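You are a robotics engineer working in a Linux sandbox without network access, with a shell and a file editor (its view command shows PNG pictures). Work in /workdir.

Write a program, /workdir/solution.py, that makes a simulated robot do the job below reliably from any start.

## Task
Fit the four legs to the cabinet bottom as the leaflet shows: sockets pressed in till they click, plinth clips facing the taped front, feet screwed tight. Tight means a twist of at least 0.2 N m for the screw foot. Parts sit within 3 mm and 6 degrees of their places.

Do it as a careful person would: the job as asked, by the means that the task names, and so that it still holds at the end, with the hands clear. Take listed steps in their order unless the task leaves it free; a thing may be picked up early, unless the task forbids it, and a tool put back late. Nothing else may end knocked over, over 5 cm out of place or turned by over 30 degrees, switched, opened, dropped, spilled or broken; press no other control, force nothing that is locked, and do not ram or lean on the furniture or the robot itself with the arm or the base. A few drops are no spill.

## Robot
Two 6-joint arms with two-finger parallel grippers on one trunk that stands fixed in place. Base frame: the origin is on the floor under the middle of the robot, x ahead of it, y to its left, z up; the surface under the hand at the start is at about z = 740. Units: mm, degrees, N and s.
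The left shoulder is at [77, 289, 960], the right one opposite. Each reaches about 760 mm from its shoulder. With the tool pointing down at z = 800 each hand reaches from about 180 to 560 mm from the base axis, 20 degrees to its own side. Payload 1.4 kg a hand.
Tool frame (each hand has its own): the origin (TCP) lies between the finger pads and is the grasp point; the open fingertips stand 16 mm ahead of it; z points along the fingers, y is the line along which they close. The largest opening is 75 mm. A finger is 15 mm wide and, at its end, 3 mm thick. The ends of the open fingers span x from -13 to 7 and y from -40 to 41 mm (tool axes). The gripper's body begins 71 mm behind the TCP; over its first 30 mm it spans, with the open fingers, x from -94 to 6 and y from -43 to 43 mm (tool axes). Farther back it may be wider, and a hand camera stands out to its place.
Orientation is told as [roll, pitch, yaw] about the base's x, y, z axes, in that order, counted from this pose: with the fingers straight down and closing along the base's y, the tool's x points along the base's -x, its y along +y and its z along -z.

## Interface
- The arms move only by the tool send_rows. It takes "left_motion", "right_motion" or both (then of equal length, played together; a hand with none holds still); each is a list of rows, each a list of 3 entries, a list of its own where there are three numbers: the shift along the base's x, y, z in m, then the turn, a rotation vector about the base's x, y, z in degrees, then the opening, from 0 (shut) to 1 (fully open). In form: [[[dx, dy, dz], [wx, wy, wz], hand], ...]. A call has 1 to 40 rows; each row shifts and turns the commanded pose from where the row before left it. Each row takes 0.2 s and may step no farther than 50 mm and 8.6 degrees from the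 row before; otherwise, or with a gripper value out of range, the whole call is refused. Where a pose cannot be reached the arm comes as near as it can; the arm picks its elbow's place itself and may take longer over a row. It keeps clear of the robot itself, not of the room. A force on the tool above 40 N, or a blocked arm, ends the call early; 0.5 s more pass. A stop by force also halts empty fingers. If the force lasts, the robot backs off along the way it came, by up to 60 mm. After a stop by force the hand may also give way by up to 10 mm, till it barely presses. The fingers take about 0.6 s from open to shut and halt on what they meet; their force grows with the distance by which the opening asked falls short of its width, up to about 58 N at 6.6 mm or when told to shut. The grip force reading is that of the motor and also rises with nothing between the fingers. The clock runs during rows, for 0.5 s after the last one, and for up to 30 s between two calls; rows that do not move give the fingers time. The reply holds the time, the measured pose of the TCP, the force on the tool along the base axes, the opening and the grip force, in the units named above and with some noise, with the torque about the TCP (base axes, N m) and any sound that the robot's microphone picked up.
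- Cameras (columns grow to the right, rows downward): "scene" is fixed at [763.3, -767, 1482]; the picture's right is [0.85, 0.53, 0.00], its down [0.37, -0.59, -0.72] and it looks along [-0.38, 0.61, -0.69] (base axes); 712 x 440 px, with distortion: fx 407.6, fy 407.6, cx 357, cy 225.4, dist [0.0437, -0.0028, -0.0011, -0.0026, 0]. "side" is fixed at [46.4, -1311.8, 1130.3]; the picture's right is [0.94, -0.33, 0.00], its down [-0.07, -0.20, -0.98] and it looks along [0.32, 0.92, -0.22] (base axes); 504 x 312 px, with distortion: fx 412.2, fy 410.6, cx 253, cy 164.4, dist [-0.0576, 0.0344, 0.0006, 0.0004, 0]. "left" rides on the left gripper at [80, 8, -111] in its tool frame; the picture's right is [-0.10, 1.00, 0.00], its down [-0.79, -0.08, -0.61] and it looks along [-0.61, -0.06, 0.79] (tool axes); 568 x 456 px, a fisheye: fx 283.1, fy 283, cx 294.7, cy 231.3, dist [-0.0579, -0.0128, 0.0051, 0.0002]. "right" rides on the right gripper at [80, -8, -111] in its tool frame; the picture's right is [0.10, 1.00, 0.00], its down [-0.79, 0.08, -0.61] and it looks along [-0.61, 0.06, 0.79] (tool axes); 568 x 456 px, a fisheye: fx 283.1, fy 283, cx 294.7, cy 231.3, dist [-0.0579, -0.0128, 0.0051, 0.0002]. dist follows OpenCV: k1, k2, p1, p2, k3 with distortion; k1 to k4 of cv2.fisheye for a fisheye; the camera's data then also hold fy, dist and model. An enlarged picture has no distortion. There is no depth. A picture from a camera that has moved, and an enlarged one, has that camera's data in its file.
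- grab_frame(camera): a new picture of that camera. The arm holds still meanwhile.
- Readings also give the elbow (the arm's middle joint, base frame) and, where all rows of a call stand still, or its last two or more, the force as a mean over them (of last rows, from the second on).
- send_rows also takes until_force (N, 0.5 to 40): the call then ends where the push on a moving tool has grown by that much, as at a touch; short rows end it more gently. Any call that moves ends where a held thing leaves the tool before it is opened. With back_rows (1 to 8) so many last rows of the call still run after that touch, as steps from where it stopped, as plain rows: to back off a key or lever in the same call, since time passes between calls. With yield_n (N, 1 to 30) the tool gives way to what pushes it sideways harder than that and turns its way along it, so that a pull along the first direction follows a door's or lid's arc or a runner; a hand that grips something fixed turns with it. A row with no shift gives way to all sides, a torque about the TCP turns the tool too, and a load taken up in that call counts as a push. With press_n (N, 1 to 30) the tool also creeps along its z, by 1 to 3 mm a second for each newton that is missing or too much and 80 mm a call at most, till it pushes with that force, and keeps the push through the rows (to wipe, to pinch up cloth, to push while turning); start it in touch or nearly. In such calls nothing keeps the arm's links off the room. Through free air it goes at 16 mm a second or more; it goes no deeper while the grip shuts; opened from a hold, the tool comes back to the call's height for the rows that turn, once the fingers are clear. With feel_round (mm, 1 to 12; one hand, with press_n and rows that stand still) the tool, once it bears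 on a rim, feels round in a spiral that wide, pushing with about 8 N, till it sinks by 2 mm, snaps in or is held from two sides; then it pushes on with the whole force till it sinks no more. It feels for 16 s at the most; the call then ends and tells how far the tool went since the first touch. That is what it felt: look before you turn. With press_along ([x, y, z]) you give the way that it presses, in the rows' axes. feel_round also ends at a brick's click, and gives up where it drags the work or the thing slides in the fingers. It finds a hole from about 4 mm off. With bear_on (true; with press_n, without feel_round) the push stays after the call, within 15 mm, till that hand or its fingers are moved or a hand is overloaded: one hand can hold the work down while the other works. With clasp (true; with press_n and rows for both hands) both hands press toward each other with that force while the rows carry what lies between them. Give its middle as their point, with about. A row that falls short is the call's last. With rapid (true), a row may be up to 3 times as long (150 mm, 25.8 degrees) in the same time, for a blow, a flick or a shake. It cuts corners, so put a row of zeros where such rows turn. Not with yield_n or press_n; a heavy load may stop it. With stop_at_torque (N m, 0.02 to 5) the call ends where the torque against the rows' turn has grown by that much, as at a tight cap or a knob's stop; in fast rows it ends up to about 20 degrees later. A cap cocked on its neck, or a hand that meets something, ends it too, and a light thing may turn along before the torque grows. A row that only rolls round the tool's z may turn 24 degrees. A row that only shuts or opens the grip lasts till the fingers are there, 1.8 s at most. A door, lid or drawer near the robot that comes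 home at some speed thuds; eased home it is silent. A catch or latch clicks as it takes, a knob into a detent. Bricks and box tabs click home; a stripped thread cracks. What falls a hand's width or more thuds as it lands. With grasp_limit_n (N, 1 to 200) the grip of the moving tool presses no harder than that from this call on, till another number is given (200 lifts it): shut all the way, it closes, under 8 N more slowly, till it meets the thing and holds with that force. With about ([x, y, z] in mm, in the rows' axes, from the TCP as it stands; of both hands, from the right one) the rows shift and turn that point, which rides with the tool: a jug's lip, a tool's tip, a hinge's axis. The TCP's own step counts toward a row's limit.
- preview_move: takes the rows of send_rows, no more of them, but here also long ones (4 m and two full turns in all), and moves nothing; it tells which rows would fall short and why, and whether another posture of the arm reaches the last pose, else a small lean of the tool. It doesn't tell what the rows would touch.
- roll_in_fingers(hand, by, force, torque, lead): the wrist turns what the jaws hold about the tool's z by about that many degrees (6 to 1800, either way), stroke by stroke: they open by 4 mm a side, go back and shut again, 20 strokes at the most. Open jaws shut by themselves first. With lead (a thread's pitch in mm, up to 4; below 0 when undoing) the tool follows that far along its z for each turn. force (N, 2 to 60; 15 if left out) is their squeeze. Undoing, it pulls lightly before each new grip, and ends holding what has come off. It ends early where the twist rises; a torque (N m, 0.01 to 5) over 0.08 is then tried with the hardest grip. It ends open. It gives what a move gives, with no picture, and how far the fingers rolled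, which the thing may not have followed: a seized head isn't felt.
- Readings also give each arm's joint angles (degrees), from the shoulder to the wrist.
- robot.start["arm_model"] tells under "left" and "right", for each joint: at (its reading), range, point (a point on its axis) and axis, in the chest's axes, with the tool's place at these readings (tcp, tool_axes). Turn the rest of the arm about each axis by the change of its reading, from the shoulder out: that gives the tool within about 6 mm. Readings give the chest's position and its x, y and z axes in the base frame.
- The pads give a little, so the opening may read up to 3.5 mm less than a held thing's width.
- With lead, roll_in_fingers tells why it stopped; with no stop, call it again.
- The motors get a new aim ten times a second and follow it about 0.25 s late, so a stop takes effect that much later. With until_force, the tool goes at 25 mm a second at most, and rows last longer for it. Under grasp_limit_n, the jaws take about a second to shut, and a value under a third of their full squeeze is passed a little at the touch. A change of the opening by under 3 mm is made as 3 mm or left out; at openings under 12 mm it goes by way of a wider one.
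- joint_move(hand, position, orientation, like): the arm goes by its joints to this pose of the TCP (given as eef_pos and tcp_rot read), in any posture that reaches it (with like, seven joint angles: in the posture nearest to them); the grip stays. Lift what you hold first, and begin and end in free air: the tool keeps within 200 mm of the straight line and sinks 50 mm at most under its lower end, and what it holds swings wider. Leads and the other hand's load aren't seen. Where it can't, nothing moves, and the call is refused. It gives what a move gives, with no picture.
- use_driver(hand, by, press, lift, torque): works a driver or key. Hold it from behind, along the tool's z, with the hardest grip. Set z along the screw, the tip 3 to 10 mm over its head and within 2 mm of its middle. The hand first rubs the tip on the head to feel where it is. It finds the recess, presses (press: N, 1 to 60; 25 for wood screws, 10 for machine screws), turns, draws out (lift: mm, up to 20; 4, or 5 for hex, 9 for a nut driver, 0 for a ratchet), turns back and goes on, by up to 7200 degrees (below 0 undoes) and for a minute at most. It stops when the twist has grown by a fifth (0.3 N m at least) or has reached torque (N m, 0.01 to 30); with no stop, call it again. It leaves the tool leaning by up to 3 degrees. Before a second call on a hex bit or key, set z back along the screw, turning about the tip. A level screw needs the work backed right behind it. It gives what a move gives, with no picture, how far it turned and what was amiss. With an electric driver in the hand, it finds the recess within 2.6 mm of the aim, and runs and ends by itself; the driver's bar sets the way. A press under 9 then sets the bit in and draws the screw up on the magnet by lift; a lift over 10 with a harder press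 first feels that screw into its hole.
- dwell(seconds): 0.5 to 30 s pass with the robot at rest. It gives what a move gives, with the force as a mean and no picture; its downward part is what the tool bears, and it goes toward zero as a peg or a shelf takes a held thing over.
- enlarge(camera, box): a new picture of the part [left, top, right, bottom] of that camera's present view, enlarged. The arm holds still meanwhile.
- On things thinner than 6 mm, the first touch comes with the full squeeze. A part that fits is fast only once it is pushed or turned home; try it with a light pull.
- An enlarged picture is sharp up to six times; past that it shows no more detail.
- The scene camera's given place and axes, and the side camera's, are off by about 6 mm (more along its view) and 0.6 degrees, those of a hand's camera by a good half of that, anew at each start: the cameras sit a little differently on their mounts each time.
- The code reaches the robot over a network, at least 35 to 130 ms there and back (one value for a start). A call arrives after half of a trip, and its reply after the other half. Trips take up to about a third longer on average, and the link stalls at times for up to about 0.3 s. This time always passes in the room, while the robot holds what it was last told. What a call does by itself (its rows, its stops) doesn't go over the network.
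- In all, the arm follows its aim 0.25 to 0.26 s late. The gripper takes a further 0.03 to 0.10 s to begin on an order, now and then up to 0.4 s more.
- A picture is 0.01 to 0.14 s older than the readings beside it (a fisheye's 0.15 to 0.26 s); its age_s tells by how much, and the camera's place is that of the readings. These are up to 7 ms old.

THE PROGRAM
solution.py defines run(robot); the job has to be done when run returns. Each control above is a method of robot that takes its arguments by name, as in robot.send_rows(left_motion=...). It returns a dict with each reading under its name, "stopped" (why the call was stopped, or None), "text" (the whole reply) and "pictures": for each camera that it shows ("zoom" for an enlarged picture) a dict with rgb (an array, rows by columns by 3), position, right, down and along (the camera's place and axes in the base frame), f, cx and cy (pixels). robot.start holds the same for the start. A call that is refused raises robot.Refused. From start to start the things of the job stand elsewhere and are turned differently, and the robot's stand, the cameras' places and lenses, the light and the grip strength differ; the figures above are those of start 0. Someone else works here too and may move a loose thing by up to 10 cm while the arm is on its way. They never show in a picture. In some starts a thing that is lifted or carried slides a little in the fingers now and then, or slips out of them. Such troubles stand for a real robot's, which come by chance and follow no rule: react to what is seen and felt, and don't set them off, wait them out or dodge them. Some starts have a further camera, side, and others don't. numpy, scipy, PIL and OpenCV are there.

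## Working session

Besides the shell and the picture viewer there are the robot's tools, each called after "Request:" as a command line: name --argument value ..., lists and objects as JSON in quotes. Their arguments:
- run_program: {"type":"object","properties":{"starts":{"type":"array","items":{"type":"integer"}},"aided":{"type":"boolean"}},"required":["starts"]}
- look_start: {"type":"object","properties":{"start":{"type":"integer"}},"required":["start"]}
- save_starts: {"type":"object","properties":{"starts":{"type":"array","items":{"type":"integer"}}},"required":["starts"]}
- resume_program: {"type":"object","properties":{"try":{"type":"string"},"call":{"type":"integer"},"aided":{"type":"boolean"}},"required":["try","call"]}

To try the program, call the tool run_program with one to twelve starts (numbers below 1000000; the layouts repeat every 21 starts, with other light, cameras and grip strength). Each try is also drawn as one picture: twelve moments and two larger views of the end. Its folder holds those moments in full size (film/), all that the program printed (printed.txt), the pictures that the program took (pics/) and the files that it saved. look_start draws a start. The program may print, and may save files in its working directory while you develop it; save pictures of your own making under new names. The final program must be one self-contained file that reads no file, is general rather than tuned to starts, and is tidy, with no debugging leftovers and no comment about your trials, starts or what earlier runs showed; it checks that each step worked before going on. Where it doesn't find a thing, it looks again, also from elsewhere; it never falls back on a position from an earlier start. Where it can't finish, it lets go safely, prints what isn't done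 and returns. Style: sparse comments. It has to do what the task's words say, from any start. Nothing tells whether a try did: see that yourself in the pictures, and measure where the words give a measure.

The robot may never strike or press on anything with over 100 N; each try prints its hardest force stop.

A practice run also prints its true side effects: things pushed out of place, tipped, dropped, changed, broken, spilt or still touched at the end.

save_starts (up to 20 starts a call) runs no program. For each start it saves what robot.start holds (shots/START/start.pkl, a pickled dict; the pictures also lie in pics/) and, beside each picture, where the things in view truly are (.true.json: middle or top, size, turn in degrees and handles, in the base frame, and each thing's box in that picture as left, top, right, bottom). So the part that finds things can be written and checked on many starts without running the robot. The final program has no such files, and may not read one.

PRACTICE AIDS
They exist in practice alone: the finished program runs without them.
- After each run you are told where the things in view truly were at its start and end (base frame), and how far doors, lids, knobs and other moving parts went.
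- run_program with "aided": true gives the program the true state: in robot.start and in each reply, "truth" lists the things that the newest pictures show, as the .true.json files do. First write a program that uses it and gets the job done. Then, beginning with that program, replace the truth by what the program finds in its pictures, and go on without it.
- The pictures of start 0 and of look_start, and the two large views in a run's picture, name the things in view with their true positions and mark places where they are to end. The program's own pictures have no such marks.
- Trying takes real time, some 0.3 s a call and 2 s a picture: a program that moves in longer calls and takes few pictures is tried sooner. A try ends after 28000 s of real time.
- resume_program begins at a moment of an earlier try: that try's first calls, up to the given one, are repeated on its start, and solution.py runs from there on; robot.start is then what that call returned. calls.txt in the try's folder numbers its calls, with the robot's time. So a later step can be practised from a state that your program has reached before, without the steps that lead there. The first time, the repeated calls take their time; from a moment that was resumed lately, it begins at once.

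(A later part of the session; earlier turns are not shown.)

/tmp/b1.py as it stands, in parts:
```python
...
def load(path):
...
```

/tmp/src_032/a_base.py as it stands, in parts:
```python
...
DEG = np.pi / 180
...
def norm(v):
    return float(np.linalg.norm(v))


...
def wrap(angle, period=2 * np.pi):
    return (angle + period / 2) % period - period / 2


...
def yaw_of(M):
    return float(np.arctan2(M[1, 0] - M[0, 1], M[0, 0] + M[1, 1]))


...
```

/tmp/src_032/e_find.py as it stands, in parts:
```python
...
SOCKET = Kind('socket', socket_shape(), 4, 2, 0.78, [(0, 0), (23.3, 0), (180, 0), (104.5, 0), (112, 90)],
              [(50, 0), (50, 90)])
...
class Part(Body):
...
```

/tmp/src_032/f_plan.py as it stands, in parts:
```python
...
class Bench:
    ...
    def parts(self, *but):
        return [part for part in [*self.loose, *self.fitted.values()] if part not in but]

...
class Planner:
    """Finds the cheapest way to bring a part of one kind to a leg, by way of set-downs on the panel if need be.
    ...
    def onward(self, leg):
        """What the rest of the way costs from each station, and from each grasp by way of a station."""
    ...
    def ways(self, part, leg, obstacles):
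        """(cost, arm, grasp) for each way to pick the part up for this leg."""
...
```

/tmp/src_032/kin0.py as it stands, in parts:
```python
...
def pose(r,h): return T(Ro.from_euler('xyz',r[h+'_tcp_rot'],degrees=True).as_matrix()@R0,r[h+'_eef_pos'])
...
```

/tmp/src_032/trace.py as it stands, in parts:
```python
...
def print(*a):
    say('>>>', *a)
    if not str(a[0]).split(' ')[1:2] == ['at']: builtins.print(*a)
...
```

```bash
cd /workdir && cat src/f_plan.py
```

```text
# ---------------------------------------------------------------- grasps and plans

EYE = np.array([80.0, 0, -111])
HOVER = 45.0
NEVER = 1e6
STEP_COST = 10.0


class Grasp:
    """The tool's pose in a part's frame; only a final grasp leaves the part free to be fitted."""

    def __init__(self, pose, width, opening, final=True, cost=0.0):
        self.pose, self.width, self.opening, self.final, self.cost = pose, width, opening, final, cost
        self.points = apply(pose, hand_points(opening))

    def moved(self, pose):
        return Grasp(pose, self.width, self.opening, self.final, self.cost)


def hold(point, heading, tilt, pad=(-3, 0, 0)):
    """The tool's pose that lays this spot of the pads beside a point of the part."""
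    return tool_pose(point, heading * DEG, tilt * DEG) @ frame(-np.array(pad, float))


def tip_depth(tilt):
    """How far the fingertips reach under the point they hold."""
    points = apply(hold((0, 0, 0), 0, tilt), FINGER_POINTS)
    return -points[abs(points[:, 0]) < 40, 2].min()


def all_grasps(kind):
    """For round parts only one line of closing is listed, as they may be taken at any spin."""
    upright, steep = np.arange(-50, 61, 5), np.r_[-140:-55:5, 60:141:5]
    grasps = []

    def add(width, opening, headings, tilts, point, final=True, cost=0.0, **options):
        for heading, tilt in itertools.product(headings, tilts):
            where = point(tilt) if callable(point) else point
            grasps.append(Grasp(hold(where, heading, tilt, **options), width, opening, final, cost))

    if kind is SOCKET:
        add(38.1, 56, range(30, 360, 60), np.r_[-50:101:5], lambda tilt: (0, 0, 7 + tip_depth(tilt)))
        add(38.1, 56, range(30, 360, 60), np.r_[37:91:3], (0, 0, 22), cost=1.0, pad=(-1, 0, 7))
        add(52, 68, (90, 270), range(-180, 180, 10), (0, 0, 3), False, 2)
        add(66, 75, (0, 180), range(-180, 180, 10), (0, 0, 3), False, 4)
    elif kind is TUBE:
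        # The hexagon has to show in the camera.
        add(32, 56, [0], upright[upright >= 10], (0, 0, 62))
        add(32, 56, [0], upright[upright < 10], (0, 0, 62), cost=2)
        add(32, 56, [0], np.r_[35:66:5], (0, 0, 60), cost=0.3, pad=(-1, 0, 5))
        add(32, 56, [0], np.r_[-55:-30:5], (0, 0, 60), cost=2, pad=(-1, 0, 5))
        add(32, 56, [0], steep, (0, 0, 46), False, 0.5, pad=(-1, 0, 5))
    elif kind is CLIP:
        add(41.4, 60, (70, 90, 110, 250, 270, 290), upright, lambda tilt: (0, 0, 4 + tip_depth(tilt)))
        add(52.6, 70, (0, 180), upright, lambda tilt: (0, -5.6, 4 + tip_depth(tilt)), cost=1.5)
        add(41.4, 60, (90, 270), steep, (0, 0, 10), False, 1)
        add(52.6, 70, (0, 180), steep, (0, -5.6, 10), False, 2)
    else:
        add(57.2, 75, [0], upright, (0, 0, 41))
        add(57.2, 75, [0], steep, (0, 0, 39), False, 0.5)
        add(37.4, 56, [0], np.r_[-180:-69:10, 70:171:10], (0, 0, 8), False, 1)

    def clear(grasp):
        inside = apply(inv(grasp.pose), kind.filling)
        fingers = min(FINGERS[side].distance(inside - EY * side * grasp.width / 2).min() for side in (-1, 1))
        return fingers > -0.5 and PALM.distance(inside).min() > 4

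    return [grasp for grasp in grasps if clear(grasp)]


def all_pushes(side):
    """Ways to turn a fitted clip with the shut fingertips, clear of the foot and in plain sight.

    They bear on this side's wing of the plate, at its end or from behind, or on the other wing's face.
    """
    hand, foot = finger_shape((-1, 1)), frame(EZ * (SEAT_Z[FOOT] - SEAT_Z[CLIP]))
    tips = hand.filling(2)
    tips = tips[tips[:, 2] > -20]
    leg = [circle(r, z, 24) for r, z in ((21, 0), (21, 20), (16, 35), (18.7, 55), (18.7, 70), (28.6, 88), (28.6, 99))]
    leg = np.vstack([*leg, box(-2, 2, -32, -28, 0, 20)])
    marks = CLIP.shape.points[CLIP.shape.points[:, 1] < -15]
    contacts = [((side * 23, -30.5, 8), -side * EX, 0), ((side * 19, -27, 8), -EY, 2), ((-side * 17, -33, 8), EY, 2)]
    pushes = []
    headings, tilts, rolls = range(0, 360, 10), np.r_[-40:41:10, 45:61:5], range(-28, 29, 14)
    for (spot, way, cost), heading, tilt, roll in itertools.product(contacts, headings, tilts, rolls):
        M = tool_pose(spot, heading * DEG, tilt * DEG) @ turn(EX, roll * DEG) @ frame(-11 * EZ)
        P = apply(M, tips) - spot
        M[:3, 3] -= way * (P @ way)[(abs(P @ np.cross(EZ, way)) < 3) & (P[:, 2] < 12)].max()
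        inside, eye = apply(inv(M), leg), apply(M, EYE)
        if min(hand.distance(inside).min(), PALM.distance(inside).min() - 3) > 4:
            hidden = FOOT.shape.hides(apply(inv(foot), eye), apply(inv(foot), marks), 2)
            hidden |= hand.hides(EYE, apply(inv(M), marks))
            hidden |= TUBE.shape.hides(eye + 25 * EZ, marks + 25 * EZ)
            pushes.append(Grasp(M, 0, 0, cost=cost + 10 * hidden.mean()))
    return pushes


SEAT_Z = {SOCKET: 0.0, TUBE: 4.0, CLIP: 27.5, FOOT: 82.0}
GRASPS = {kind: all_grasps(kind) for kind in KINDS}
PUSH_GAP = 9 * DEG
ENTRY = {SOCKET: 10.0, TUBE: 23.5, CLIP: 72.5, FOOT: 18.0}      # heights over the seat at the first touch
FIRST_TWIST = 40 * DEG
PRESSES = (22, 28, 33)
FOOT_PUSH = 12


def is_round(kind):
    return kind in (TUBE, FOOT)


def seats(kind, leg, panel):
    """The poses in which a part is fitted at a leg."""
    count = kind.fold or 24
    return np.array([panel.pose @ level(*leg, SEAT_Z[kind], 2 * np.pi * i / count) for i in range(count)])


class Bench:
    """What is known of the things on the table."""

    def __init__(self):
        self.panel = self.leaflet = None
        self.loose, self.fitted = [], {}

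    def parts(self, *but):
        return [part for part in [*self.loose, *self.fitted.values()] if part not in but]

    def bodies(self, *but):
        return [self.panel] + self.parts(*but)

    def missing(self, kind):
        return kind.count - sum(part.kind is kind for part in self.parts())

    def whereabouts(self, kind):
        """Where a part of this kind is likeliest to lie."""
        return next((part for part in self.loose if part.kind is kind), self.panel).pose

    def on_panel(self):
        back = inv(self.panel.pose)
        return [part for part in self.parts() if (abs(apply(back, part.middle())[:2]) < (132, 150)).all()]

    def move_panel(self, pose):
        """Takes what is on the panel along, and tells how far its corners go."""
        change, corners = pose @ inv(self.panel.pose), apply(self.panel.pose, PANEL.corners)
        for body in [*self.on_panel(), self.panel]:
            body.pose = change @ body.pose
        return np.linalg.norm(apply(change, corners) - corners, axis=1).max()

    def seat_of(self, part, leg):
        """Of the poses that a part may have at this leg, the one nearest to its own."""
        return min(seats(part.kind, leg, self.panel), key=lambda seat: norm(seat[:3, :3] - part.pose[:3, :3]))

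    def miss(self, part, leg):
        """How far a part is from its seat: sideways, upward, in lean and in yaw."""
        step = offset(self.seat_of(part, leg), part.pose)
        return np.array([norm(step[:2]), step[2], lean_of(part.pose) / DEG, abs(step[5]) / DEG])

    def mishaps(self, part, leg):
        """Poses in which a part may have stayed on its way down a leg."""
        seat, kind = self.seat_of(part, leg), part.kind
        spins = [turn(EZ, spin * DEG) for spin in range(0, 360, 45)]
        poses = [raised(seat, ENTRY[kind] * height) @ spin for height in (0, 0.5, 1)
                 for spin in spins[:8 if kind is CLIP else 1]]
        if kind is FOOT:
            poses += [raised(seat, 14) @ spin @ turn(EX, lean * DEG) for spin in spins for lean in (20, 40)]
        return poses

    def away_from(self, pose):
        """The parts that aren't on the upright line through this pose."""
        return [part for part in self.parts() if norm(part.pose[:2, 3] - pose[:2, 3]) > 10]


class Relief:
    """A height map of what stands on the table, grown sideways by a margin."""

    CELL = 3.0
    ORIGIN = np.array([-60.0, -810.0])
    GRID = np.float32(np.stack(np.meshgrid(np.arange(-60, 960, CELL), np.arange(-810, 810, CELL), indexing='ij'), -1))

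    def __init__(self, bench, parts, margin=5, ground=None, floor=PANEL_Z + 1):
        x, y = np.moveaxis(self.GRID, -1, 0)
        heights = np.full(x.shape, floor, np.float32)
        if ground is not None:
            heights[np.hypot(x - ground[0], y - ground[1]) < 80] = min(ground[2], floor)
        if bench.panel and floor < PANEL_Z + 2:
            across, along = self.local(bench.panel.pose)
            heights[(abs(across) < 132) & (abs(along) < 150)] = PANEL_Z
        if bench.leaflet is not None:
            ahead, aside = self.local(bench.leaflet)
            slope = np.minimum(TABLE_Z + 1.8 * (ahead + 6), 1010)
            heights = np.where(abs(aside) < 216, np.maximum(heights, slope), heights)
        # The robot's beam and shoulders.
        heights[x < 175] = 880
        heights[np.hypot(x - 60, abs(y) - 300) < 70] = 1300
        for part in parts:
            points = apply(part.pose, np.r_[part.kind.filling, part.shape.points])
            np.maximum.at(heights, self.cells(points), points[:, 2])
        size = 2 * round(margin / self.CELL) + 1
        self.heights = cv2.dilate(np.float32(heights), cv2.getStructuringElement(cv2.MORPH_ELLIPSE, (size, size)))

    def local(self, pose):
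        x, y = self.GRID[:, 0, 0, None] - pose[0, 3], self.GRID[0, :, 1] - pose[1, 3]
        return x * pose[0, 0] + y * pose[1, 0], x * pose[0, 1] + y * pose[1, 1]

    def cells(self, points):
        index = np.rint((points[..., :2] - self.ORIGIN) / self.CELL).astype(int)
        return index[..., 0].clip(0, self.GRID.shape[0] - 1), index[..., 1].clip(0, self.GRID.shape[1] - 1)

    def clearance(self, points):
        """How high the lowest of each set of points is over what lies under it."""
        return (points[..., 2] - self.heights[self.cells(points)]).min(-1)


def grasp_costs(arm, poses, grasps, relief, rise=15, push=0):
    """The cost of each grasp at each pose of a part, with the hand coming straight down; NEVER where it can't be."""
    costs = np.full((len(poses), len(grasps)), NEVER, np.float32)
    holds, points = np.array([grasp.pose for grasp in grasps]), np.array([grasp.points for grasp in grasps], np.float32)
    batch = 12000 // len(grasps) + 1
    for first in range(0, len(poses), batch):
        tools = poses[first:first + batch, None] @ holds
        rows, columns = np.nonzero((tools[..., 2, 2] < -0.45) & (abs(tools[..., 2, 1]) < 0.5))
        tools = tools[rows, columns]
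        q, room = arm.joints_for(tools)
        room = np.minimum(room, arm.joints_for(frame(EZ * rise) @ tools)[1])
        rows, columns, tools, q, room = (each[room > 0] for each in (rows + first, columns, tools, q, room))
        M = np.float32(poses[rows])
        gap = relief.clearance(points[columns] @ M[:, :3, :3].transpose(0, 2, 1) + M[:, None, :3, 3])
        gap = np.minimum(gap, relief.clearance(arm.motor_points(tools)))
        near = tools[:, 0, 3] < 420
        gap[near] = np.minimum(gap[near], arm.body_gap(q[near], push))
        lean, roll = np.arccos(-tools[:, 2, 2].clip(-1, 1)), abs(tools[:, 2, 1])
        cost = 40 / (room + 8) + 4 / (gap.clip(0, 12) + 0.5) + 1.5 * lean ** 2 + 3 * roll
        costs[rows, columns] = np.where(gap > 1.5, cost, NEVER)
    return costs


def spun(kind, pose, grasps):
    """Every way to take a part at this pose, each with the number of the listed grasp that it is a turned copy of."""
    if not is_round(kind):
        return list(enumerate(grasps))
    first = np.arctan2(pose[2, 1], pose[2, 0]) if abs(pose[2, 2]) < 0.95 else 0.0
    return [(i, grasp.moved(turn(EZ, first + spin) @ grasp.pose))
            for spin in np.arange(0, 360, 15) * DEG for i, grasp in enumerate(grasps)]


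class Planner:
    """Finds the cheapest way to bring a part of one kind to a leg, by way of set-downs on the panel if need be.

    As a last resort a part is set down in the attitude of one of the given poses, and left to settle.
    """

    def __init__(self, arms, bench, kind, attitudes=()):
        self.arms, self.bench, self.panel, self.kind = arms, bench, bench.panel, kind
        self.grasps = GRASPS[kind]
        self.rests = [(rest, True) for rest in kind.rests[kind is SOCKET:2 if kind is TUBE else None]]
        if attitudes:
            slants = kind.slants + [kind.resting(pose[:3, :3]) for pose in attitudes if not is_round(kind)]
            self.rests += [(slant, False) for slant in slants]
        self.relief = self.stations = self.groups = self.steady = self.table = None
        self.onwards = {}

    def at_seat(self, arm, leg, grasps):
        """The cost of fitting with each grasp, and the seat that it takes."""
        kind, poses = self.kind, seats(self.kind, leg, self.panel)
        relief = Relief(self.bench, self.bench.away_from(poses[0]))
        costs = grasp_costs(arm, poses, grasps, relief, ENTRY[kind] + 12, PRESSES[-1] if kind is SOCKET else 8)
        if kind is FOOT:
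            costs = np.maximum(costs, grasp_costs(arm, poses @ turn(EZ, -FIRST_TWIST), grasps, relief, ENTRY[kind]))
        if kind is SOCKET:
            costs += 6 * (1 + (poses[:, None] @ np.array([grasp.pose for grasp in grasps]))[..., 2, 2])
        return costs.min(0) + [0 if grasp.final else NEVER for grasp in grasps], poses[costs.argmin(0)]

    def lay_out(self):
        """Lists the free places on the panel with every way to rest there, and what each grasp costs at each."""
        self.relief, stations, groups, steadies = Relief(self.bench, self.bench.parts()), [], [], []
        around = Relief(self.bench, self.bench.parts(), 14)
        for place in itertools.product((-90, -45, 0, 45, 90), (-105, -52, 0, 52, 105)):
            holes = np.linalg.norm(np.array(LEGS) - place, axis=1).min()
            for rest, steady in self.rests:
                on_end = is_round(self.kind) and abs(rest[2, 2]) > 0.99
                spins = np.arange(0, 360, 15 if on_end else 360 if self.kind is CLIP else 180) * DEG
                for yaw in [0.0] if on_end else np.arange(0, 360, 15) * DEG:
                    pose = self.panel.pose @ level(*place, 0, yaw) @ rest
                    points = apply(pose, self.kind.filling[::5])
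                    if holes > 40 and around.heights[around.cells(points)].max() < PANEL_Z + 2:
                        groups += [len(stations)] * len(spins)
                        steadies += [steady] * len(spins)
                        stations += [pose @ turn(EZ, spin) for spin in spins]
        self.stations, self.groups = np.array(stations).reshape(-1, 4, 4), np.array(groups, int)
        self.steady = np.array(steadies, bool)
        own = np.array([grasp.cost for grasp in self.grasps])
        self.table = {arm: grasp_costs(arm, self.stations, self.grasps, self.relief) + own for arm in self.arms}

    def onward(self, leg):
        """What the rest of the way costs from each station, and from each grasp by way of a station."""
        if leg in self.onwards:
            return self.onwards[leg]
        if self.table is None:
            self.lay_out()
        copies = spun(self.kind, np.eye(4), self.grasps)
        held = {arm: np.full(len(self.grasps), NEVER) for arm in self.arms}
        for arm in self.arms:
            np.minimum.at(held[arm], [i for i, _ in copies], self.at_seat(arm, leg, [grasp for _, grasp in copies])[0])
        for _ in range(4):
            costs = np.min([(self.table[arm] + held[arm]).min(1) for arm in self.arms], 0)
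            best = np.full(len(costs), NEVER)
            np.minimum.at(best, self.groups, costs)
            rest = best[self.groups] + STEP_COST + 3 * (abs(self.stations[:, 2, 2]) < 0.7) + 25 * ~self.steady
            by_station = {arm: (self.table[arm] + rest[:, None]).min(0, initial=NEVER) for arm in self.arms}
            held = {arm: np.minimum(held[arm], by_station[arm]) for arm in self.arms}
        self.onwards[leg] = rest, by_station
        return rest, by_station

    def ways(self, part, leg, obstacles):
        """(cost, arm, grasp) for each way to pick the part up for this leg."""
        copies = spun(self.kind, part.pose, self.grasps)
        relief = Relief(self.bench, obstacles, ground=(*part.middle()[:2], part.corners()[:, 2].min()))
        options = []
        for arm in self.arms:
            costs = grasp_costs(arm, part.pose[None], [grasp for _, grasp in copies], relief)[0]
            usable = [(cost + grasp.cost, i, grasp) for cost, (i, grasp) in zip(costs, copies) if cost < NEVER]
            if usable:
                direct = self.at_seat(arm, leg, [grasp for *_, grasp in usable])[0]
                options += [(arm, *each, fitting) for each, fitting in zip(usable, direct)]
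        if options and min(cost + fitting for _, cost, _, _, fitting in options) > 1.2 * STEP_COST:
            by_station = self.onward(leg)[1]
            options = [(arm, cost, i, grasp, min(fitting, by_station[arm][i]))
                       for arm, cost, i, grasp, fitting in options]
        return [(cost + rest, arm, grasp) for arm, cost, _, grasp, rest in options if cost + rest < NEVER]

    def destination(self, arm, grasp, leg):
        """Where to put a held part: (its pose there, whether that is the seat, whether it will stay so), or None."""
        (direct,), (seat,) = self.at_seat(arm, leg, [grasp])
        if direct < STEP_COST:
            return seat, True, True
        rest = self.onward(leg)[0]
        spin = np.arctan2(-grasp.pose[0, 1], grasp.pose[1, 1]) if is_round(self.kind) else 0.0
        poses = self.stations @ turn(EZ, -spin)
        costs = grasp_costs(arm, poses, [grasp], self.relief)[:, 0] + rest
        if min(direct, costs.min(initial=NEVER)) >= NEVER:
            return None
        if direct <= costs.min(initial=NEVER):
            return seat, True, True
        return poses[costs.argmin()], False, self.steady[costs.argmin()]

    def stroke(self, seat, preferred):
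        """How to turn a foot far in one go: (arm, grasp, first yaw, last yaw), the yaws counted from the seat's."""
        step = 5 * DEG
        poses = np.array([raised(seat, -4) @ turn(EZ, step * i) for i in range(72)])
        grasps = [grasp for grasp in self.grasps if grasp.final]
        relief, options = Relief(self.bench, self.bench.away_from(seat), 9), []
        leans = np.array([1 + grasp.pose[2, 2] for grasp in grasps])
        for arm in self.arms:
            costs = grasp_costs(arm, poses, grasps, relief, 30, FOOT_PUSH)
            for most, bonus in ((3.5, 10), (NEVER, 0)):
                runs = np.zeros(len(grasps))
                for i in range(144):
                    runs = (runs + 1) * (costs[i % 72] < most)
                    merits = np.minimum(runs, 40) + bonus + 4 * (arm is preferred) - 8 * leans
                    j = np.where(runs > 4, merits, -NEVER).argmax()
                    if runs[j] > 4:
                        options.append((merits[j], arm, grasps[j], step * i, step * (i - min(runs[j], 46) + 2)))
        if not options:
            raise Trouble('no room to turn the foot')
        return max(options, key=lambda option: option[0])[1:]

    def pushes(self, clip, leg, side):
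        """(cost, arm, push, the same drawn back and outward) for each way to turn a clip from this side."""
        pushes = all_pushes(side)
        outward = [frame(12 * unit(apply(push.pose, (-15, 0, -20)) * (1, 1, 0))) for push in pushes]
        starts = [push.moved(turn(EZ, side * PUSH_GAP) @ out @ push.pose) for push, out in zip(pushes, outward)]
        poses = np.array([clip.pose, self.bench.seat_of(clip, leg)])
        whole, others = Relief(self.bench, self.bench.parts()), Relief(self.bench, self.bench.away_from(clip.pose))
        options = []
        for arm in self.arms:
            costs = grasp_costs(arm, poses, pushes, others).max(0) + grasp_costs(arm, poses[:1], starts, whole, 30)[0]
            options += [(cost + push.cost, arm, push, start)
                        for cost, push, start in zip(costs, pushes, starts) if cost < NEVER]
        return options
```

```bash
cd /workdir && sed -n 1,200p runs/032_start101/dev.txt | cut -c1-220; ls runs/032_start101/*.pkl | head -30; cat /tmp/b1.py
```

```text
  25   49 calibrated left 12 0.91 (535.0 15.0 758.0 y-92.0 l0.0)
  35   64 survey (1,) c(452 381 l1) s(549 371 l1) s(538 278 l0) c(441 287 l1) s(667 239 l25) s(699 372 l22)
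  60  130 calibrated right 12 1.29 (535.0 15.0 758.0 y-92.0 l0.0)
  70  145 survey (-1,) c(452 381 l1) s(549 371 l1) s(538 278 l0) c(441 287 l1) s(667 239 l25) s(699 372 l22) t(510 -241 l0) f(529 -448 l1) f(558 -326 l0) t(402 -248 l0) t(719 -162 l1) f(649 -336 l0) t(447 -377 l0) f(629 
  73  156 panel [ 0.2 -0.5  0.   0.   0.  -0. ] 0.98
  73  156 == socket (-92, 104) real 372
  73  156  choose (548.8 370.9 759.4 y83.4 l0.9) l(547 371 781 h-7 t40 r1 room130) w38 cpu 0.1
  75  160  loose [-1.7  0.1  3.7 -0.6 -0.2  0.2] 0.90 
  75  160  choose (547.2 371.0 763.1 y83.6 l0.4) l(545 371 785 h-6 t40 r0 room129) w38 cpu 0.0
  78  165  reach True [ 1.1  0.6  1.3  0.3 -0.4 -0.3]
  79  167  squeeze True F[-0.1 -0.6  1.8] T0.01 w37.1
  80  168  dest (True, True, '(642.4 102.8 758.0 y88.0 l0.0)', 'l(642 103 781 h-2 t40 r-0 room24)') cpu 0.0
  82  172  load False [-0.5 -0.4  0.2  0.3  0.1 -0.5] 0.83 
  82  172  seat [-0.7  2.4  1.1  0.   0.   0.1] 0.96 [-0.5  2.2  0.5  0.1 -0.2  0.1]
  89  181  sink True [-0.6 -0.5 13.7 -0.1  0.1 -0.5] -> [-1.7 -1.1  3.5  0.4  0.2 -0.1] calls 2 F[ 0.3 -0.3  8.4] T-0.20 w37.1
  90  184    ! None snap
  90  184  press True (-93.1 102.5 0.6 y-180.0 l0.4) F[-1.6  1.2  0.9] T-0.13 w37.1
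  90  184  release (-93.1 102.5 0.6 y-180.0 l0.4) F[-1.6  1.2  0.9] T-0.13 w37.1
  92  187  fitted True [-0.5  2.   1.9  0.3 -0.3  0.3] 0.96 
  92  187 == socket (92, 104) real 438
  92  187  choose (538.1 278.0 759.2 y83.9 l0.5) l(536 276 782 h54 t20 r-0 room64) w38 cpu 4.6
  94  196  loose [-1.9  0.7  3.   0.   0.2 -0.1] 0.90 
  94  196  choose (536.2 278.7 762.3 y83.8 l0.4) l(534 276 785 h54 t20 r0 room65) w38 cpu 4.5
  97  206  reach True [ 0.1 -2.9 -1.2 -0.4  0.6 -0.2]
  98  207  squeeze True F[ 4.5 -0.2  2.3] T0.01 w37.1
  99  209  dest (False, np.True_, '(427.7 -30.0 768.3 y73.0 l23.3)', 'l(426 -26 790 h45 t-0 r-11 room67)') cpu 8.9
 101  220  load False [ 1.4  0.1 -1.4  0.3 -0.8 -0.2] 0.57 
 103  224  release (48.0 -106.9 10.8 y165.0 l23.3) F[0.  0.2 2.3] T-0.03 w37.1
 104  227  choose (427.7 -30.0 768.3 y73.0 l23.3) r(429 -23 789 h45 t25 r-11 room129) w38 cpu 0.1
 107  237  loose [-0.8 -0.2  0.3  0.3  0.  -0. ] 0.62 
 107  237  choose (426.9 -30.2 768.6 y73.0 l23.0) r(428 -23 789 h45 t25 r-11 room130) w38 cpu 0.0
 110  242  reach True [ 0.3  0.   0.2 -0.   0.4  0.1]
 111  244  squeeze True F[ 0.4 -0.1  1.8] T0.02 w37.2
 112  245  dest (True, True, '(636.0 -81.1 758.0 y88.0 l0.0)', 'r(635 -83 778 h58 t45 r-0 room29)') cpu 0.0
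 114  248  load True [ 1.4 -0.1  7.2  0.1 -7.3 -0.1] 0.88 
 114  248  seat [-0.6  1.7 -0.4  0.   0.   0.3] 0.78 [-1.1  1.2 -0.1  0.   0.1  0.3]
 114  248 >>> socket at (92, 104): it lies differently in the fingers.
 114  248  dest (True, True, '(636.0 -81.1 758.0 y88.0 l0.0)', 'r(634 -83 785 h58 t38 r0 room6)') cpu 0.0
 116  250  load False [ 0.1  0.  -0.2  0.  -0.1 -0.1] 0.89 
 116  250  seat [-0.7  1.5 -0.3  0.   0.   0.3] 0.85 [-1.1  1.1 -0.  -0.1  0.2  0.3]
 123  260  sink True [-1.3 -0.2 14.9 -0.2  0.4 -0.2] -> [-1.1 -0.4  3.3  0.3 -0.5 -0. ] calls 2 F[1.6 0.6 8.2] T-0.08 w37.1
 124  263    ! None snap
 124  263  press True (90.0 103.1 -0.1 y-179.8 l0.8) F[0.7 0.9 2.9] T-0.07 w37.1
 124  263  release (90.0 103.1 -0.1 y-179.8 l0.8) F[0.7 0.9 2.9] T-0.07 w37.1
 126  266  fitted True [-1.2  2.2  1.3  0.5 -0.5  0.3] 0.96 
 126  266 == socket (-92, -104) real 608
 126  266  choose (664.5 241.5 757.7 y-58.3 l24.5) l(668 235 777 h-30 t33 r11 room11) w38 cpu 3.1
 129  278  loose [-2.1  0.2  3.1 -0.3 -2.2  0.2] 0.70 
 129  278  choose (662.4 241.8 760.8 y-57.7 l23.1) l(665 236 780 h-30 t35 r11 room23) w38 cpu 0.0
 132  283  reach True [-1.9  1.  -2.1 -0.2  0.4 -0.2]
 133  285  squeeze True F[-1.9  1.3  1.2] T-0.01 w37.2
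 134  286  dest (False, np.True_, '(433.7 66.0 768.3 y-122.0 l23.3)', 'l(430 62 785 h-94 t35 r11 room96)') cpu 8.8
 136  298  load False [ 0.6  0.2 -1.5 -0.3  0.6 -0.9] 0.59 
 138  302  release (-46.5 -101.0 11.7 y-30.1 l23.1) F[-2.4  0.5  3.3] T-0.02 w37.2
 139  305 >>> socket at (-92, -104): none can be reached.
 152  343 survey (0, 15) c(452 381 l1) c(441 287 l1) s(699 372 l22) t(510 -241 l0) f(529 -448 l1) f(558 -326 l0) t(402 -248 l0) t(719 -162 l1) f(649 -336 l0) t(447 -377 l0) f(629 -514 l1) s(436 61 l23)
 152  343  choose (437.9 63.5 762.9 y57.8 l23.5) l(432 59 789 h-94 t16 r12 room106) w38 cpu 0.1
 155  358  loose [-1.1 -1.6  5.8 -0.6  0.2 -0.1] 0.66 
 155  358  choose (436.8 61.9 768.7 y57.8 l22.9) l(430 53 789 h30 t35 r11 room73) w38 cpu 0.0
 157  364  loose [ 0.5  2.   0.1  0.4 -0.1  0.1] 0.90 
 157  364 >>> socket at (-92, -104): none can be reached.
 170  401 survey (0, 15) c(452 381 l1) c(441 287 l1) s(699 372 l22) t(510 -241 l0) f(529 -448 l1) f(558 -326 l0) t(402 -248 l0) t(719 -162 l1) f(649 -336 l0) t(447 -377 l0) f(629 -514 l1) s(436 60 l23)
 170  401  choose (437.9 63.1 762.5 y-122.5 l23.5) l(432 59 789 h-95 t16 r11 room105) w38 cpu 0.1
 173  415  loose [-0.8 -1.   6.3 -0.6  0.1  0.3] 0.64 
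 173  415  choose (437.2 62.1 768.8 y-122.1 l22.9) l(430 54 789 h30 t35 r11 room73) w38 cpu 0.1
 175  422  loose [ 0.3  2.   0.2  0.4 -0.1  0. ] 0.88 
 175  422 >>> socket at (-92, -104): none can be reached.
 188  458 survey (0, 15) c(452 381 l1) c(441 287 l1) s(699 372 l22) t(510 -241 l0) f(529 -448 l1) f(558 -326 l0) t(402 -248 l0) t(719 -162 l1) f(649 -336 l0) t(447 -377 l0) f(629 -514 l1) s(436 60 l23)
 188  458  choose (437.8 62.8 765.2 y-122.0 l23.2) l(431 54 785 h30 t50 r11 room49) w38 cpu 0.1
 191  472  loose [-0.8  0.5  3.7  0.   0.2 -0.2] 0.96 
 191  472 >>> socket at (-92, -104): none can be reached.
 204  509 survey (0, 15) c(452 381 l1) c(441 287 l1) s(699 372 l22) t(510 -241 l0) f(529 -448 l1) f(558 -326 l0) t(402 -248 l0) t(719 -162 l1) f(649 -336 l0) t(447 -377 l0) f(629 -514 l1) s(436 60 l23)
 204  509  choose (438.1 63.1 763.5 y57.8 l23.3) l(432 59 790 h-94 t17 r11 room106) w38 cpu 0.1
 207  524  loose [-1.3 -1.3  5.3 -0.4  0.  -0.1] 0.63 
 207  524  choose (436.8 61.8 768.8 y57.7 l22.9) l(430 53 789 h30 t35 r11 room73) w38 cpu 0.1
 209  530  loose [ 0.3  1.6  0.1  0.4 -0.1  0.1] 0.87 
 209  530 >>> socket at (-92, -104): none can be reached.
 222  568 survey (0, 15) c(452 381 l1) c(441 287 l1) s(699 372 l22) t(510 -241 l0) f(529 -448 l1) f(558 -326 l0) t(402 -248 l0) t(719 -162 l1) f(649 -336 l0) t(447 -377 l0) f(629 -514 l1) s(436 60 l23)
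 222  568  choose (437.5 63.1 765.6 y-121.8 l22.9) l(431 55 786 h30 t50 r11 room50) w38 cpu 0.0
 225  580  loose [-0.3  0.9  3.3  0.4  0.2 -0.3] 0.96 
 225  580 >>> socket at (-92, -104): none can be reached.
 238  617 survey (0, 15) c(452 381 l1) c(441 287 l1) s(699 372 l22) t(510 -241 l0) f(529 -448 l1) f(558 -326 l0) t(402 -248 l0) t(719 -162 l1) f(649 -336 l0) t(447 -377 l0) f(629 -514 l1) s(436 61 l24)
 238  617  choose (437.8 63.5 763.5 y-122.3 l24.0) l(432 59 790 h-94 t16 r12 room106) w38 cpu 0.1
 241  631  loose [-0.7 -1.6  5.1 -1.   0.4  0. ] 0.63 
 241  631  choose (437.1 62.0 768.6 y-122.3 l22.9) l(430 53 788 h30 t35 r11 room73) w38 cpu 0.1
 243  638  loose [-0.1  2.3 -0.1  0.4 -0.1  0.2] 0.91 
 243  638  choose (437.0 64.3 768.5 y-122.1 l23.3) l(430 56 788 h30 t50 r11 room49) w38 cpu 0.1
 247  646  reach True [-0.4 -0.7 -2.4 -0.3  0.5 -0.6]
 248  648  squeeze True F[ 0.7 -0.6  1.3] T-0.02 w37.4
 249  650  dest (True, True, '(434.5 110.1 758.0 y-92.0 l0.0)', 'l(432 107 779 h58 t30 r-0 room47)') cpu 0.0
 251  652  load False [-1.4 -0.2  0.5  1.3 -0.1  1.2] 0.80 
 251  652  seat [ 0.7  2.3 -0.7  0.   0.   0. ] 0.92 [ 0.8  2.4 -0.5  0.2 -0.3  0. ]
 255  658  sink True [ 0.7 -0.1 14.1  0.  -0.   0.3] -> [-2.  -0.6  5.9 -0.7  0.5  0.1] calls 2 F[ 1.4 -1.5  8.4] T0.03 w37.4
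 256  661    ! None snap
 256  661  press True (-94.7 -106.4 0.2 y-0.0 l0.7) F[-3.6  2.7  2. ] T0.03 w37.3
 256  661  release (-94.7 -106.4 0.2 y-0.0 l0.7) F[-3.6  2.7  2. ] T0.03 w37.3
 258  664  fitted True [-1.1  2.1  1.9 -0.  -0.3  0.1] 0.96 
 258  664 == socket (92, -104) real 1386
 258  664  choose (695.7 370.4 753.8 y73.1 l22.3) l(698 376 778 h-15 t52 r-13 room13) w38 cpu 10.0
 260  680  loose [-3.9  0.3  3.3 -0.1 -1.9 -0.3] 0.79 
 260  680  choose (691.8 370.8 757.1 y72.6 l20.6) l(695 369 781 h41 t54 r7 room7) w38 cpu 3.2
 262  688  loose [ 0.1 -1.2 -0.   0.4  0.5  0.1] 0.69 
 262  688  choose (691.9 369.6 757.1 y72.9 l20.8) l(695 368 781 h42 t54 r8 room5) w38 cpu 3.3
 265  696  reach True [-0.3  0.1 -2.6  0.   0.3 -0. ]
 266  698  squeeze True F[ 0.4 -0.8  0.7] T-0.03 w37.1
 267  700  dest (False, np.True_, '(429.6 21.5 768.3 y-77.0 l23.3)', 'l(433 19 788 h-105 t53 r-11 room44)') cpu 7.0
 269  713  load False [ 0.2  0.1 -0.8 -0.1  0.7 -0.4] 0.70 
 271  716  release (-1.8 -103.6 11.1 y15.2 l22.9) F[-0.5 -0.2  0.4] T-0.03 w37.1
 272  719  choose (429.6 21.5 768.3 y-77.0 l23.3) r(430 15 790 h-49 t-15 r11 room68) w38 cpu 0.1
 275  729  loose [ 7.  -4.  -0.4 -0.2 -0.4  0. ] 0.81 
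 275  729  choose (436.6 17.5 767.9 y-76.9 l23.0) r(436 11 789 h-49 t-15 r12 room69) w38 cpu 0.1
 280  738  reach True [ 0.1  0.5 -0.4  0.6  0.2 -0.7]
 281  739  squeeze True F[ 0.   1.  -0.1] T0.02 w37.1
 282  741  dest (True, True, '(428.1 -73.8 758.0 y88.0 l0.0)', 'r(429 -76 780 h118 t5 r-0 room65)') cpu 0.0
 284  747  load False [ 0.4 -0.1  0.9  0.6 -0.5  0.1] 0.91 
 284  747  seat [ 0.9  0.9 -0.4  0.   0.   0.1] 0.92 [ 0.7  1.2 -0.2  0.1  0.   0.1]
 290  755  sink True [-0.2  0.1 14.6  0.3 -0.3  0.1] -> [-2.6 -0.7  4.3  0.  -0.1 -0.2] calls 2 F[-2.9 -3.7  7.8] T0.09 w37.1
 291  758    ! None snap
 291  758  press True (91.4 -105.5 -0.4 y-179.9 l0.4) F[ 0.7 -0.4  1.5] T0.00 w37.1
 291  758  release (91.4 -105.5 -0.4 y-179.9 l0.4) F[ 0.7 -0.4  1.5] T0.00 w37.1
 293  761  fitted True [-1.8  0.5  1.3 -0.  -0.2  0.2] 0.94 
 293  761 == tube (-92, 104) real 1596
 293  761  choose (401.6 -248.0 748.6 y-3.2 l0.4) l(400 -246 808 h-48 t50 r-0 room40) w32 cpu 0.6
 296  774  loose [-0.8  1.4  0.8  0.   0.1 58.4] 0.85 
 296  774  choose (400.9 -246.6 749.4 y55.2 l0.3) l(399 -245 809 h-50 t50 r0 room42) w32 cpu 0.1
 301  782  reach True [-0.2  0.8 -2.3  0.4 -0.   0. ]
 302  783  squeeze True F[-1.6  0.3  0.6] T0.01 w30.6
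 303  785  dest (True, True, '(642.4 102.8 762.0 y88.0 l0.0)', 'l(640 104 819 h-17 t50 r-0 room65)') cpu 0.0
 305  788  load False [ 0.1 -0.1 -0.6  0.1  0.   0.4] 0.68 
 305  788  seat [-1.   1.5  0.8  0.   0.   0. ] 0.96 [-0.9  1.5  0.8  0.  -0.2  0. ]
 311  797  sink True [-0.4  0.1 26.2 -0.  -0.3  0.4] -> [-0.3  0.1  9.7  0.2  0.1 -0.2] calls 1 F[-0.6  0.6  0.9] T0.01 w30.6
 313  799  release (-94.2 100.7 2.0 y179.8 l0.5) F[-1.4  1.  10. ] T-0.06 w30.6
 315  802  fitted True [-1.1  1.6  1.2  0.1 -0.1 -0.2] 0.80 
 315  802 == tube (92, 104) real 1689
 315  802  choose (509.6 -241.6 747.6 y27.6 l0.2) r(508 -242 807 h28 t45 r-0 room99) w32 cpu 0.4
 318  811  loose [ 1.3  2.5  2.2  1.2 -2.2  2.4] 0.62 
 318  811  choose (510.9 -239.1 749.8 y30.0 l2.3) r(507 -241 810 h30 t42 r-0 room105) w32 cpu 0.2
 320  816  reach True [ 1.3  0.8 -0.7  0.1 -0.   0.1]
 321  817  squeeze True F[1.3 0.7 2. ] T0.00 w30.6
 322  819  dest (True, True, '(636.0 -81.1 762.0 y28.0 l0.0)', 'r(636 -81 821 h28 t40 r-0 room31)') cpu 0.0
 324  822  load False [ 2.   0.1 -1.2 -0.5  3.2 -1. ] 0.80 
 324  822  seat [0.  1.5 0.4 0.  0.  0.1] 0.94 [ 0.2  1.5  0.4  0.2 -0.3  0.1]
 328  828  sink True [ 0.6  0.1 27.4 -0.1 -0.1 -0.5] -> [-2.1 -0.6  6.6 -0.1  0.4  0.6] calls 2 F[2.6 1.4 0.4] T-0.03 w30.6
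 330  830  release (91.0 102.2 1.6 y120.1 l0.8) F[1.5 0.2 7.1] T0.00 w30.6
 332  834  fitted True [-0.3  1.8  0.9  0.4 -0.1  0.9] 0.84 
 332  834 == tube (-92, -104) real 1763
 332  834  choose (447.3 -377.8 749.7 y2.5 l0.4) r(445 -379 810 h33 t35 r-0 room101) w32 cpu 0.3
 334  838  loose [-0.6  1.1  0.4  0.4 -0.1 -2.7] 0.80 
 334  838  choose (446.7 -376.6 750.1 y-0.2 l0.2) r(444 -378 811 h30 t30 r-0 room107) w32 cpu 0.1
 338  845  reach True [ 0.4 -0.2  0.1 -0.2 -0.4  0. ]
 339  846  squeeze True F[ 0.4  0.4 -0.1] T0.02 w30.6
 340  848  dest (True, True, '(434.5 110.1 762.0 y28.0 l0.0)', 'r(433 108 821 h58 t30 r-0 room48)') cpu 0.0
 342  852  load False [-0.4  0.2  0.6 -0.5  0.2 -0.8] 0.75 
 342  852  seat [-0.6  1.3  0.2  0.   0.   0.1] 0.95 [-0.6  1.2  0.2 -0.2 -0.1  0.1]
 349  863  sink True [ 0.7  1.5 32.2  0.2 -0.3  0.1] -> [-1.9 -1.8  2.4 -0.6  0.8  0.1] calls 2 F[-5.3 -4.4  0.8] T-0.07 w30.6
 351  865  release (-91.5 -106.7 2.6 y120.0 l0.4) F[2.6 2.1 7.1] T0.02 w30.6
 353  868  fitted True [-1.6  0.7  1.   0.1  0.1 -2.2] 0.86 
 353  868 == tube (92, -104) real 1846
 353  868  choose (719.5 -162.3 739.1 y-7.8 l0.9) r(717 -163 799 h22 t56 r-0 room35) w32 cpu 0.1
 355  873  loose [-3.2  1.8  1.2  0.2  0.8  1.1] 0.70 
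 355  873  choose (716.3 -160.6 740.3 y-6.7 l0.2) r(715 -161 800 h23 t55 r0 room34) w32 cpu 0.1
 357  877  reach True [-0.3  0.7 -0.8 -0.   0.1  0.4]
 358  878  squeeze True F[-1.3 -0.8  1.7] T0.06 w30.6
 359  880  dest (True, True, '(428.1 -73.8 762.0 y-32.0 l0.0)', 'r(426 -74 820 h-2 t55 r-0 room81)') cpu 0.0
 361  884  load False [-0.5 -0.9  0.1  2.5  0.3  0. ] 0.74 
 361  884  seat [ 1.1  0.9  0.7  0.   0.  -0. ] 0.95 [ 1.2  0.9  0.7 -0.  -0.3 -0. ]
 368  893  sink True [ 1.3  1.  28.5  0.3  0.1  0.2] -> [-2.5 -0.6 17.9 -0.4 -0.7 -0.5] calls 2 F[1.7 1.  2.6] T0.01 w30.6
 370  896  release (92.0 -104.9 2.6 y60.2 l0.3) F[ 0.1 -0.3  7.9] T0.04 w30.6
 372  900  fitted True [-0.3  1.5  0.1  0.4  1.7 -2.2] 0.74 
 372  900 == clip (-92, -104) real 1918
 372  900  choose (448.6 286.0 748.0 y-96.8 l0.9) l(446 287 768 h-27 t16 r-0 room124) w41 cpu 0.1
 375  908  loose [ 0.3 -0.1  1.3  0.6 -0.2  0.6] 0.88 
 375  908  choose (448.9 285.9 749.4 y-96.2 l1.1) l(446 287 769 h-26 t16 r1 room125) w41 cpu 0.0
 377  912  reach True [-2.9 -0.1  0.2  0.1  0.4  0.1]
 378  913  squeeze True F[1.2 0.6 1.4] T-0.01 w41.2
 379  915  dest (True, True, '(434.5 110.1 785.5 y-92.0 l0.0)', 'l(430 112 805 h-22 t15 r0 room104)') cpu 0.0
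 381  918  load False [ 0.3  0.1 -0.3  0.2  2.7  0.1] 0.93 
 381  918  seat [ 0.   0.2 -0.3  0.   0.   0. ] 0.69 [-0.1  0.3 -0.3  0.1  0.1  0.3]
 386  925  sink True [ 0.1 -0.  76.5  0.2 -0.2 -0.3] -> [-0.4 -0.6 59.9 -0.2  0.1 -0. ] calls 1 F[0.5 0.2 0.6] T-0.02 w41.1
 387  927  sink True [-0.4 -0.6 59.9 -0.2  0.1 -0. ] -> [-0.   0.2 41.5  0.1  0.1  0.1] calls 1 F[-0.7 -0.3  0.2] T-0.02 w41.1
 389  931  release (-90.6 -104.4 27.2 y-0.3 l0.2) F[-0.8  2.   5.6] T0.02 w41.1
 391  934  fitted True [ 0.2 -0.2 -0.   0.5 -1.1  0.3] 0.90 
 391  934 == clip (92, -104) real 1992
 391  934  choose (459.0 380.4 748.7 y-96.4 l1.2) l(456 382 768 h-26 t26 r1 room119) w41 cpu 0.0
 393  938  loose [-0.2  0.4  0.8 -0.1  0.3  0.2] 0.90 
 393  938  choose (458.8 380.7 749.5 y-96.2 l0.9) l(456 382 769 h-26 t26 r0 room119) w41 cpu 0.0
 395  942  reach True [-1.   0.7  1.7  0.2 -0.1 -0. ]
 396  944  squeeze True F[-0.9 -0.2  0.7] T-0.01 w41.0
 397  945  dest (True, True, '(428.1 -73.8 785.5 y-92.0 l0.0)', 'l(424 -72 806 h-22 t25 r0 room56)') cpu 0.0
 399  949  load False [-1.2  0.  -0.2 -0.  -0.2 -0.5] 0.84 
 399  949  seat [-0.   0.8 -0.1  0.   0.   0. ] 0.81 [-0.5  2.  -0.1  0.7  0.3  0. ]
 405  958  sink True [ 1.4 -0.9 77.8 -0.2 -0.4  0. ] -> [-0.7  0.7 57.8  0.3  0.2 -0.2] calls 1 F[-0.9  0.3  0.7] T-0.01 w41.0
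 406  960  sink True [-0.7  0.7 57.8  0.3  0.2 -0.2] -> [-0.1  0.4 39.9  0.2  0.2 -0.1] calls 1 F[ 0.9 -0.1  0.6] T-0.02 w41.0
 408  963  release (92.5 -103.5 26.6 y-0.0 l0.3) F[-0.2  0.4  4. ] T-0.02 w41.0
 410  966  fitted True [ 1.4  0.3  0.7  0.2 -1.3  0.4] 0.87 
 410  966 == foot (-92, 104) real 2071
 410  966  choose (529.2 -448.0 737.2 y0.0 l0.7) r(527 -448 777 h0 t19 r-0 room79) w57 cpu 1.0
 413  976  loose [-1.8  1.   3.6  0.2 -0.1  0.2] 0.84 
 413  976  choose (527.4 -447.0 740.8 y0.2 l0.6) r(525 -447 781 h0 t19 r-0 room81) w57 cpu 0.7
 416  981  reach True [-3.6  0.6  0.3 -0.   0.1  0. ]
runs/032_start101/log.pkl
runs/032_start101/state0073.pkl
runs/032_start101/state0092.pkl
runs/032_start101/state0126.pkl
runs/032_start101/state0258.pkl
runs/032_start101/state0293.pkl
runs/032_start101/state0315.pkl
runs/032_start101/state0332.pkl
runs/032_start101/state0353.pkl
runs/032_start101/state0372.pkl
runs/032_start101/state0391.pkl
runs/032_start101/state0410.pkl
runs/032_start101/state0501.pkl
runs/032_start101/state0591.pkl
runs/032_start101/state0656.pkl
runs/032_start101/state0723.pkl
runs/032_start101/state0725.pkl
runs/032_start101/state0740.pkl
runs/032_start101/views.pkl
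exec(open('/workdir/tools/dev.py').read())
OUT='/tmp'
def load(path):
    D=pickle.load(open(path,'rb')); K={k.name:k for k in KINDS}; B=D['bench']
    class F: start=D['start']
    job=Job(F)
    for a in job.arms:
        for k,v in D['arms'][a.name].items(): setattr(a,k,v)
        a.find_stretch()
    job.bench.panel,job.bench.leaflet,job.bench.loose=Body(PANEL,B['panel']),B['leaflet'],[Part(K[k],M) for k,M in B['loose']]
    for k,l,M,h in B['fitted']: p=job.bench.fitted[K[k],l]=Part(K[k],M); p.home=h
    return job
if __name__=='__main__':
    job=load('runs/026_start67/state0555.pkl'); B=job.bench
    print(B.panel.pose, B.loose)
    part=Part(FOOT,level(345,-22,758)@FOOT.rests[2]); B.loose.append(part); leg=(-92,-104)
    P=Planner(job.arms,B,FOOT); rest,by=P.onward(leg)
    up=P.stations[:,2,2]
    for n,m in (('up',up>.99),('lying',abs(up)<.9),('inverted',up<-.99)): print(n,m.sum(),(rest[m]<NEVER).sum(),rest[m].min(), np.unique(apply(inv(B.panel.pose),P.stations[m&(rest<NEVER)][:,:3,3])[:,:2].round(-1),axis=0)[:12].tolist())
    copies=spun(FOOT,part.pose,P.grasps); relief=Relief(B,B.parts(part),ground=(*part.middle()[:2],758))
    for arm in job.arms:
        c=grasp_costs(arm,part.pose[None],[g for _,g in copies],relief)[0]
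        ok=sorted({i for x,(i,g) in zip(c,copies) if x<NEVER})
        print(arm.name,[(round(np.arctan2(-P.grasps[i].pose[2,0],-P.grasps[i].pose[2,2])/DEG),P.grasps[i].width,int(min(by[arm][i],999))) for i in ok])
        print([(round(np.arctan2(-g.pose[2,0],-g.pose[2,2])/DEG),int(g.width),int(min(by[arm][i],999))) for i,g in enumerate(P.grasps)])
```

```bash
cd /workdir && cat > /tmp/c1.py <<'EOF'
__name__='x'; exec(open('/tmp/b1.py').read())
job=load('runs/032_start101/state0126.pkl'); B=job.bench
leg=(-92,-104)
s=[p for p in B.loose if p.kind is SOCKET]
print([p.pose[:3,3].round() for p in s])
part=min(s,key=lambda p:norm(p.pose[:2,3]-(665,240))); B.loose.remove(part)
P=Planner(job.arms,B,SOCKET); rest,by=P.onward(leg)
i=np.argmin([norm(M[:3,3]-(433.7,66,768.3))+abs(wrap(yaw_of(M)+122*DEG))*30 for M in P.stations])
print(P.stations[i].round(2), rest[i])
part=Part(SOCKET,P.stations[i])
print('ignored',len(Planner(job.arms,B,SOCKET).ways(part,leg,B.parts())))
B.loose.append(part)
print('as obstacle',len(Planner(job.arms,B,SOCKET).ways(part,leg,B.parts(part))))
EOF
python3 /tmp/c1.py
```

```text
[array([665., 242., 758.]), array([696., 370., 754.])]
[[ -0.49   0.85  -0.21 433.67]
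 [ -0.78  -0.53  -0.34  66.03]
 [ -0.4    0.     0.92 768.29]
 [  0.     0.     0.     1.  ]] 12.691930651664734
ignored 87
as obstacle 0
```

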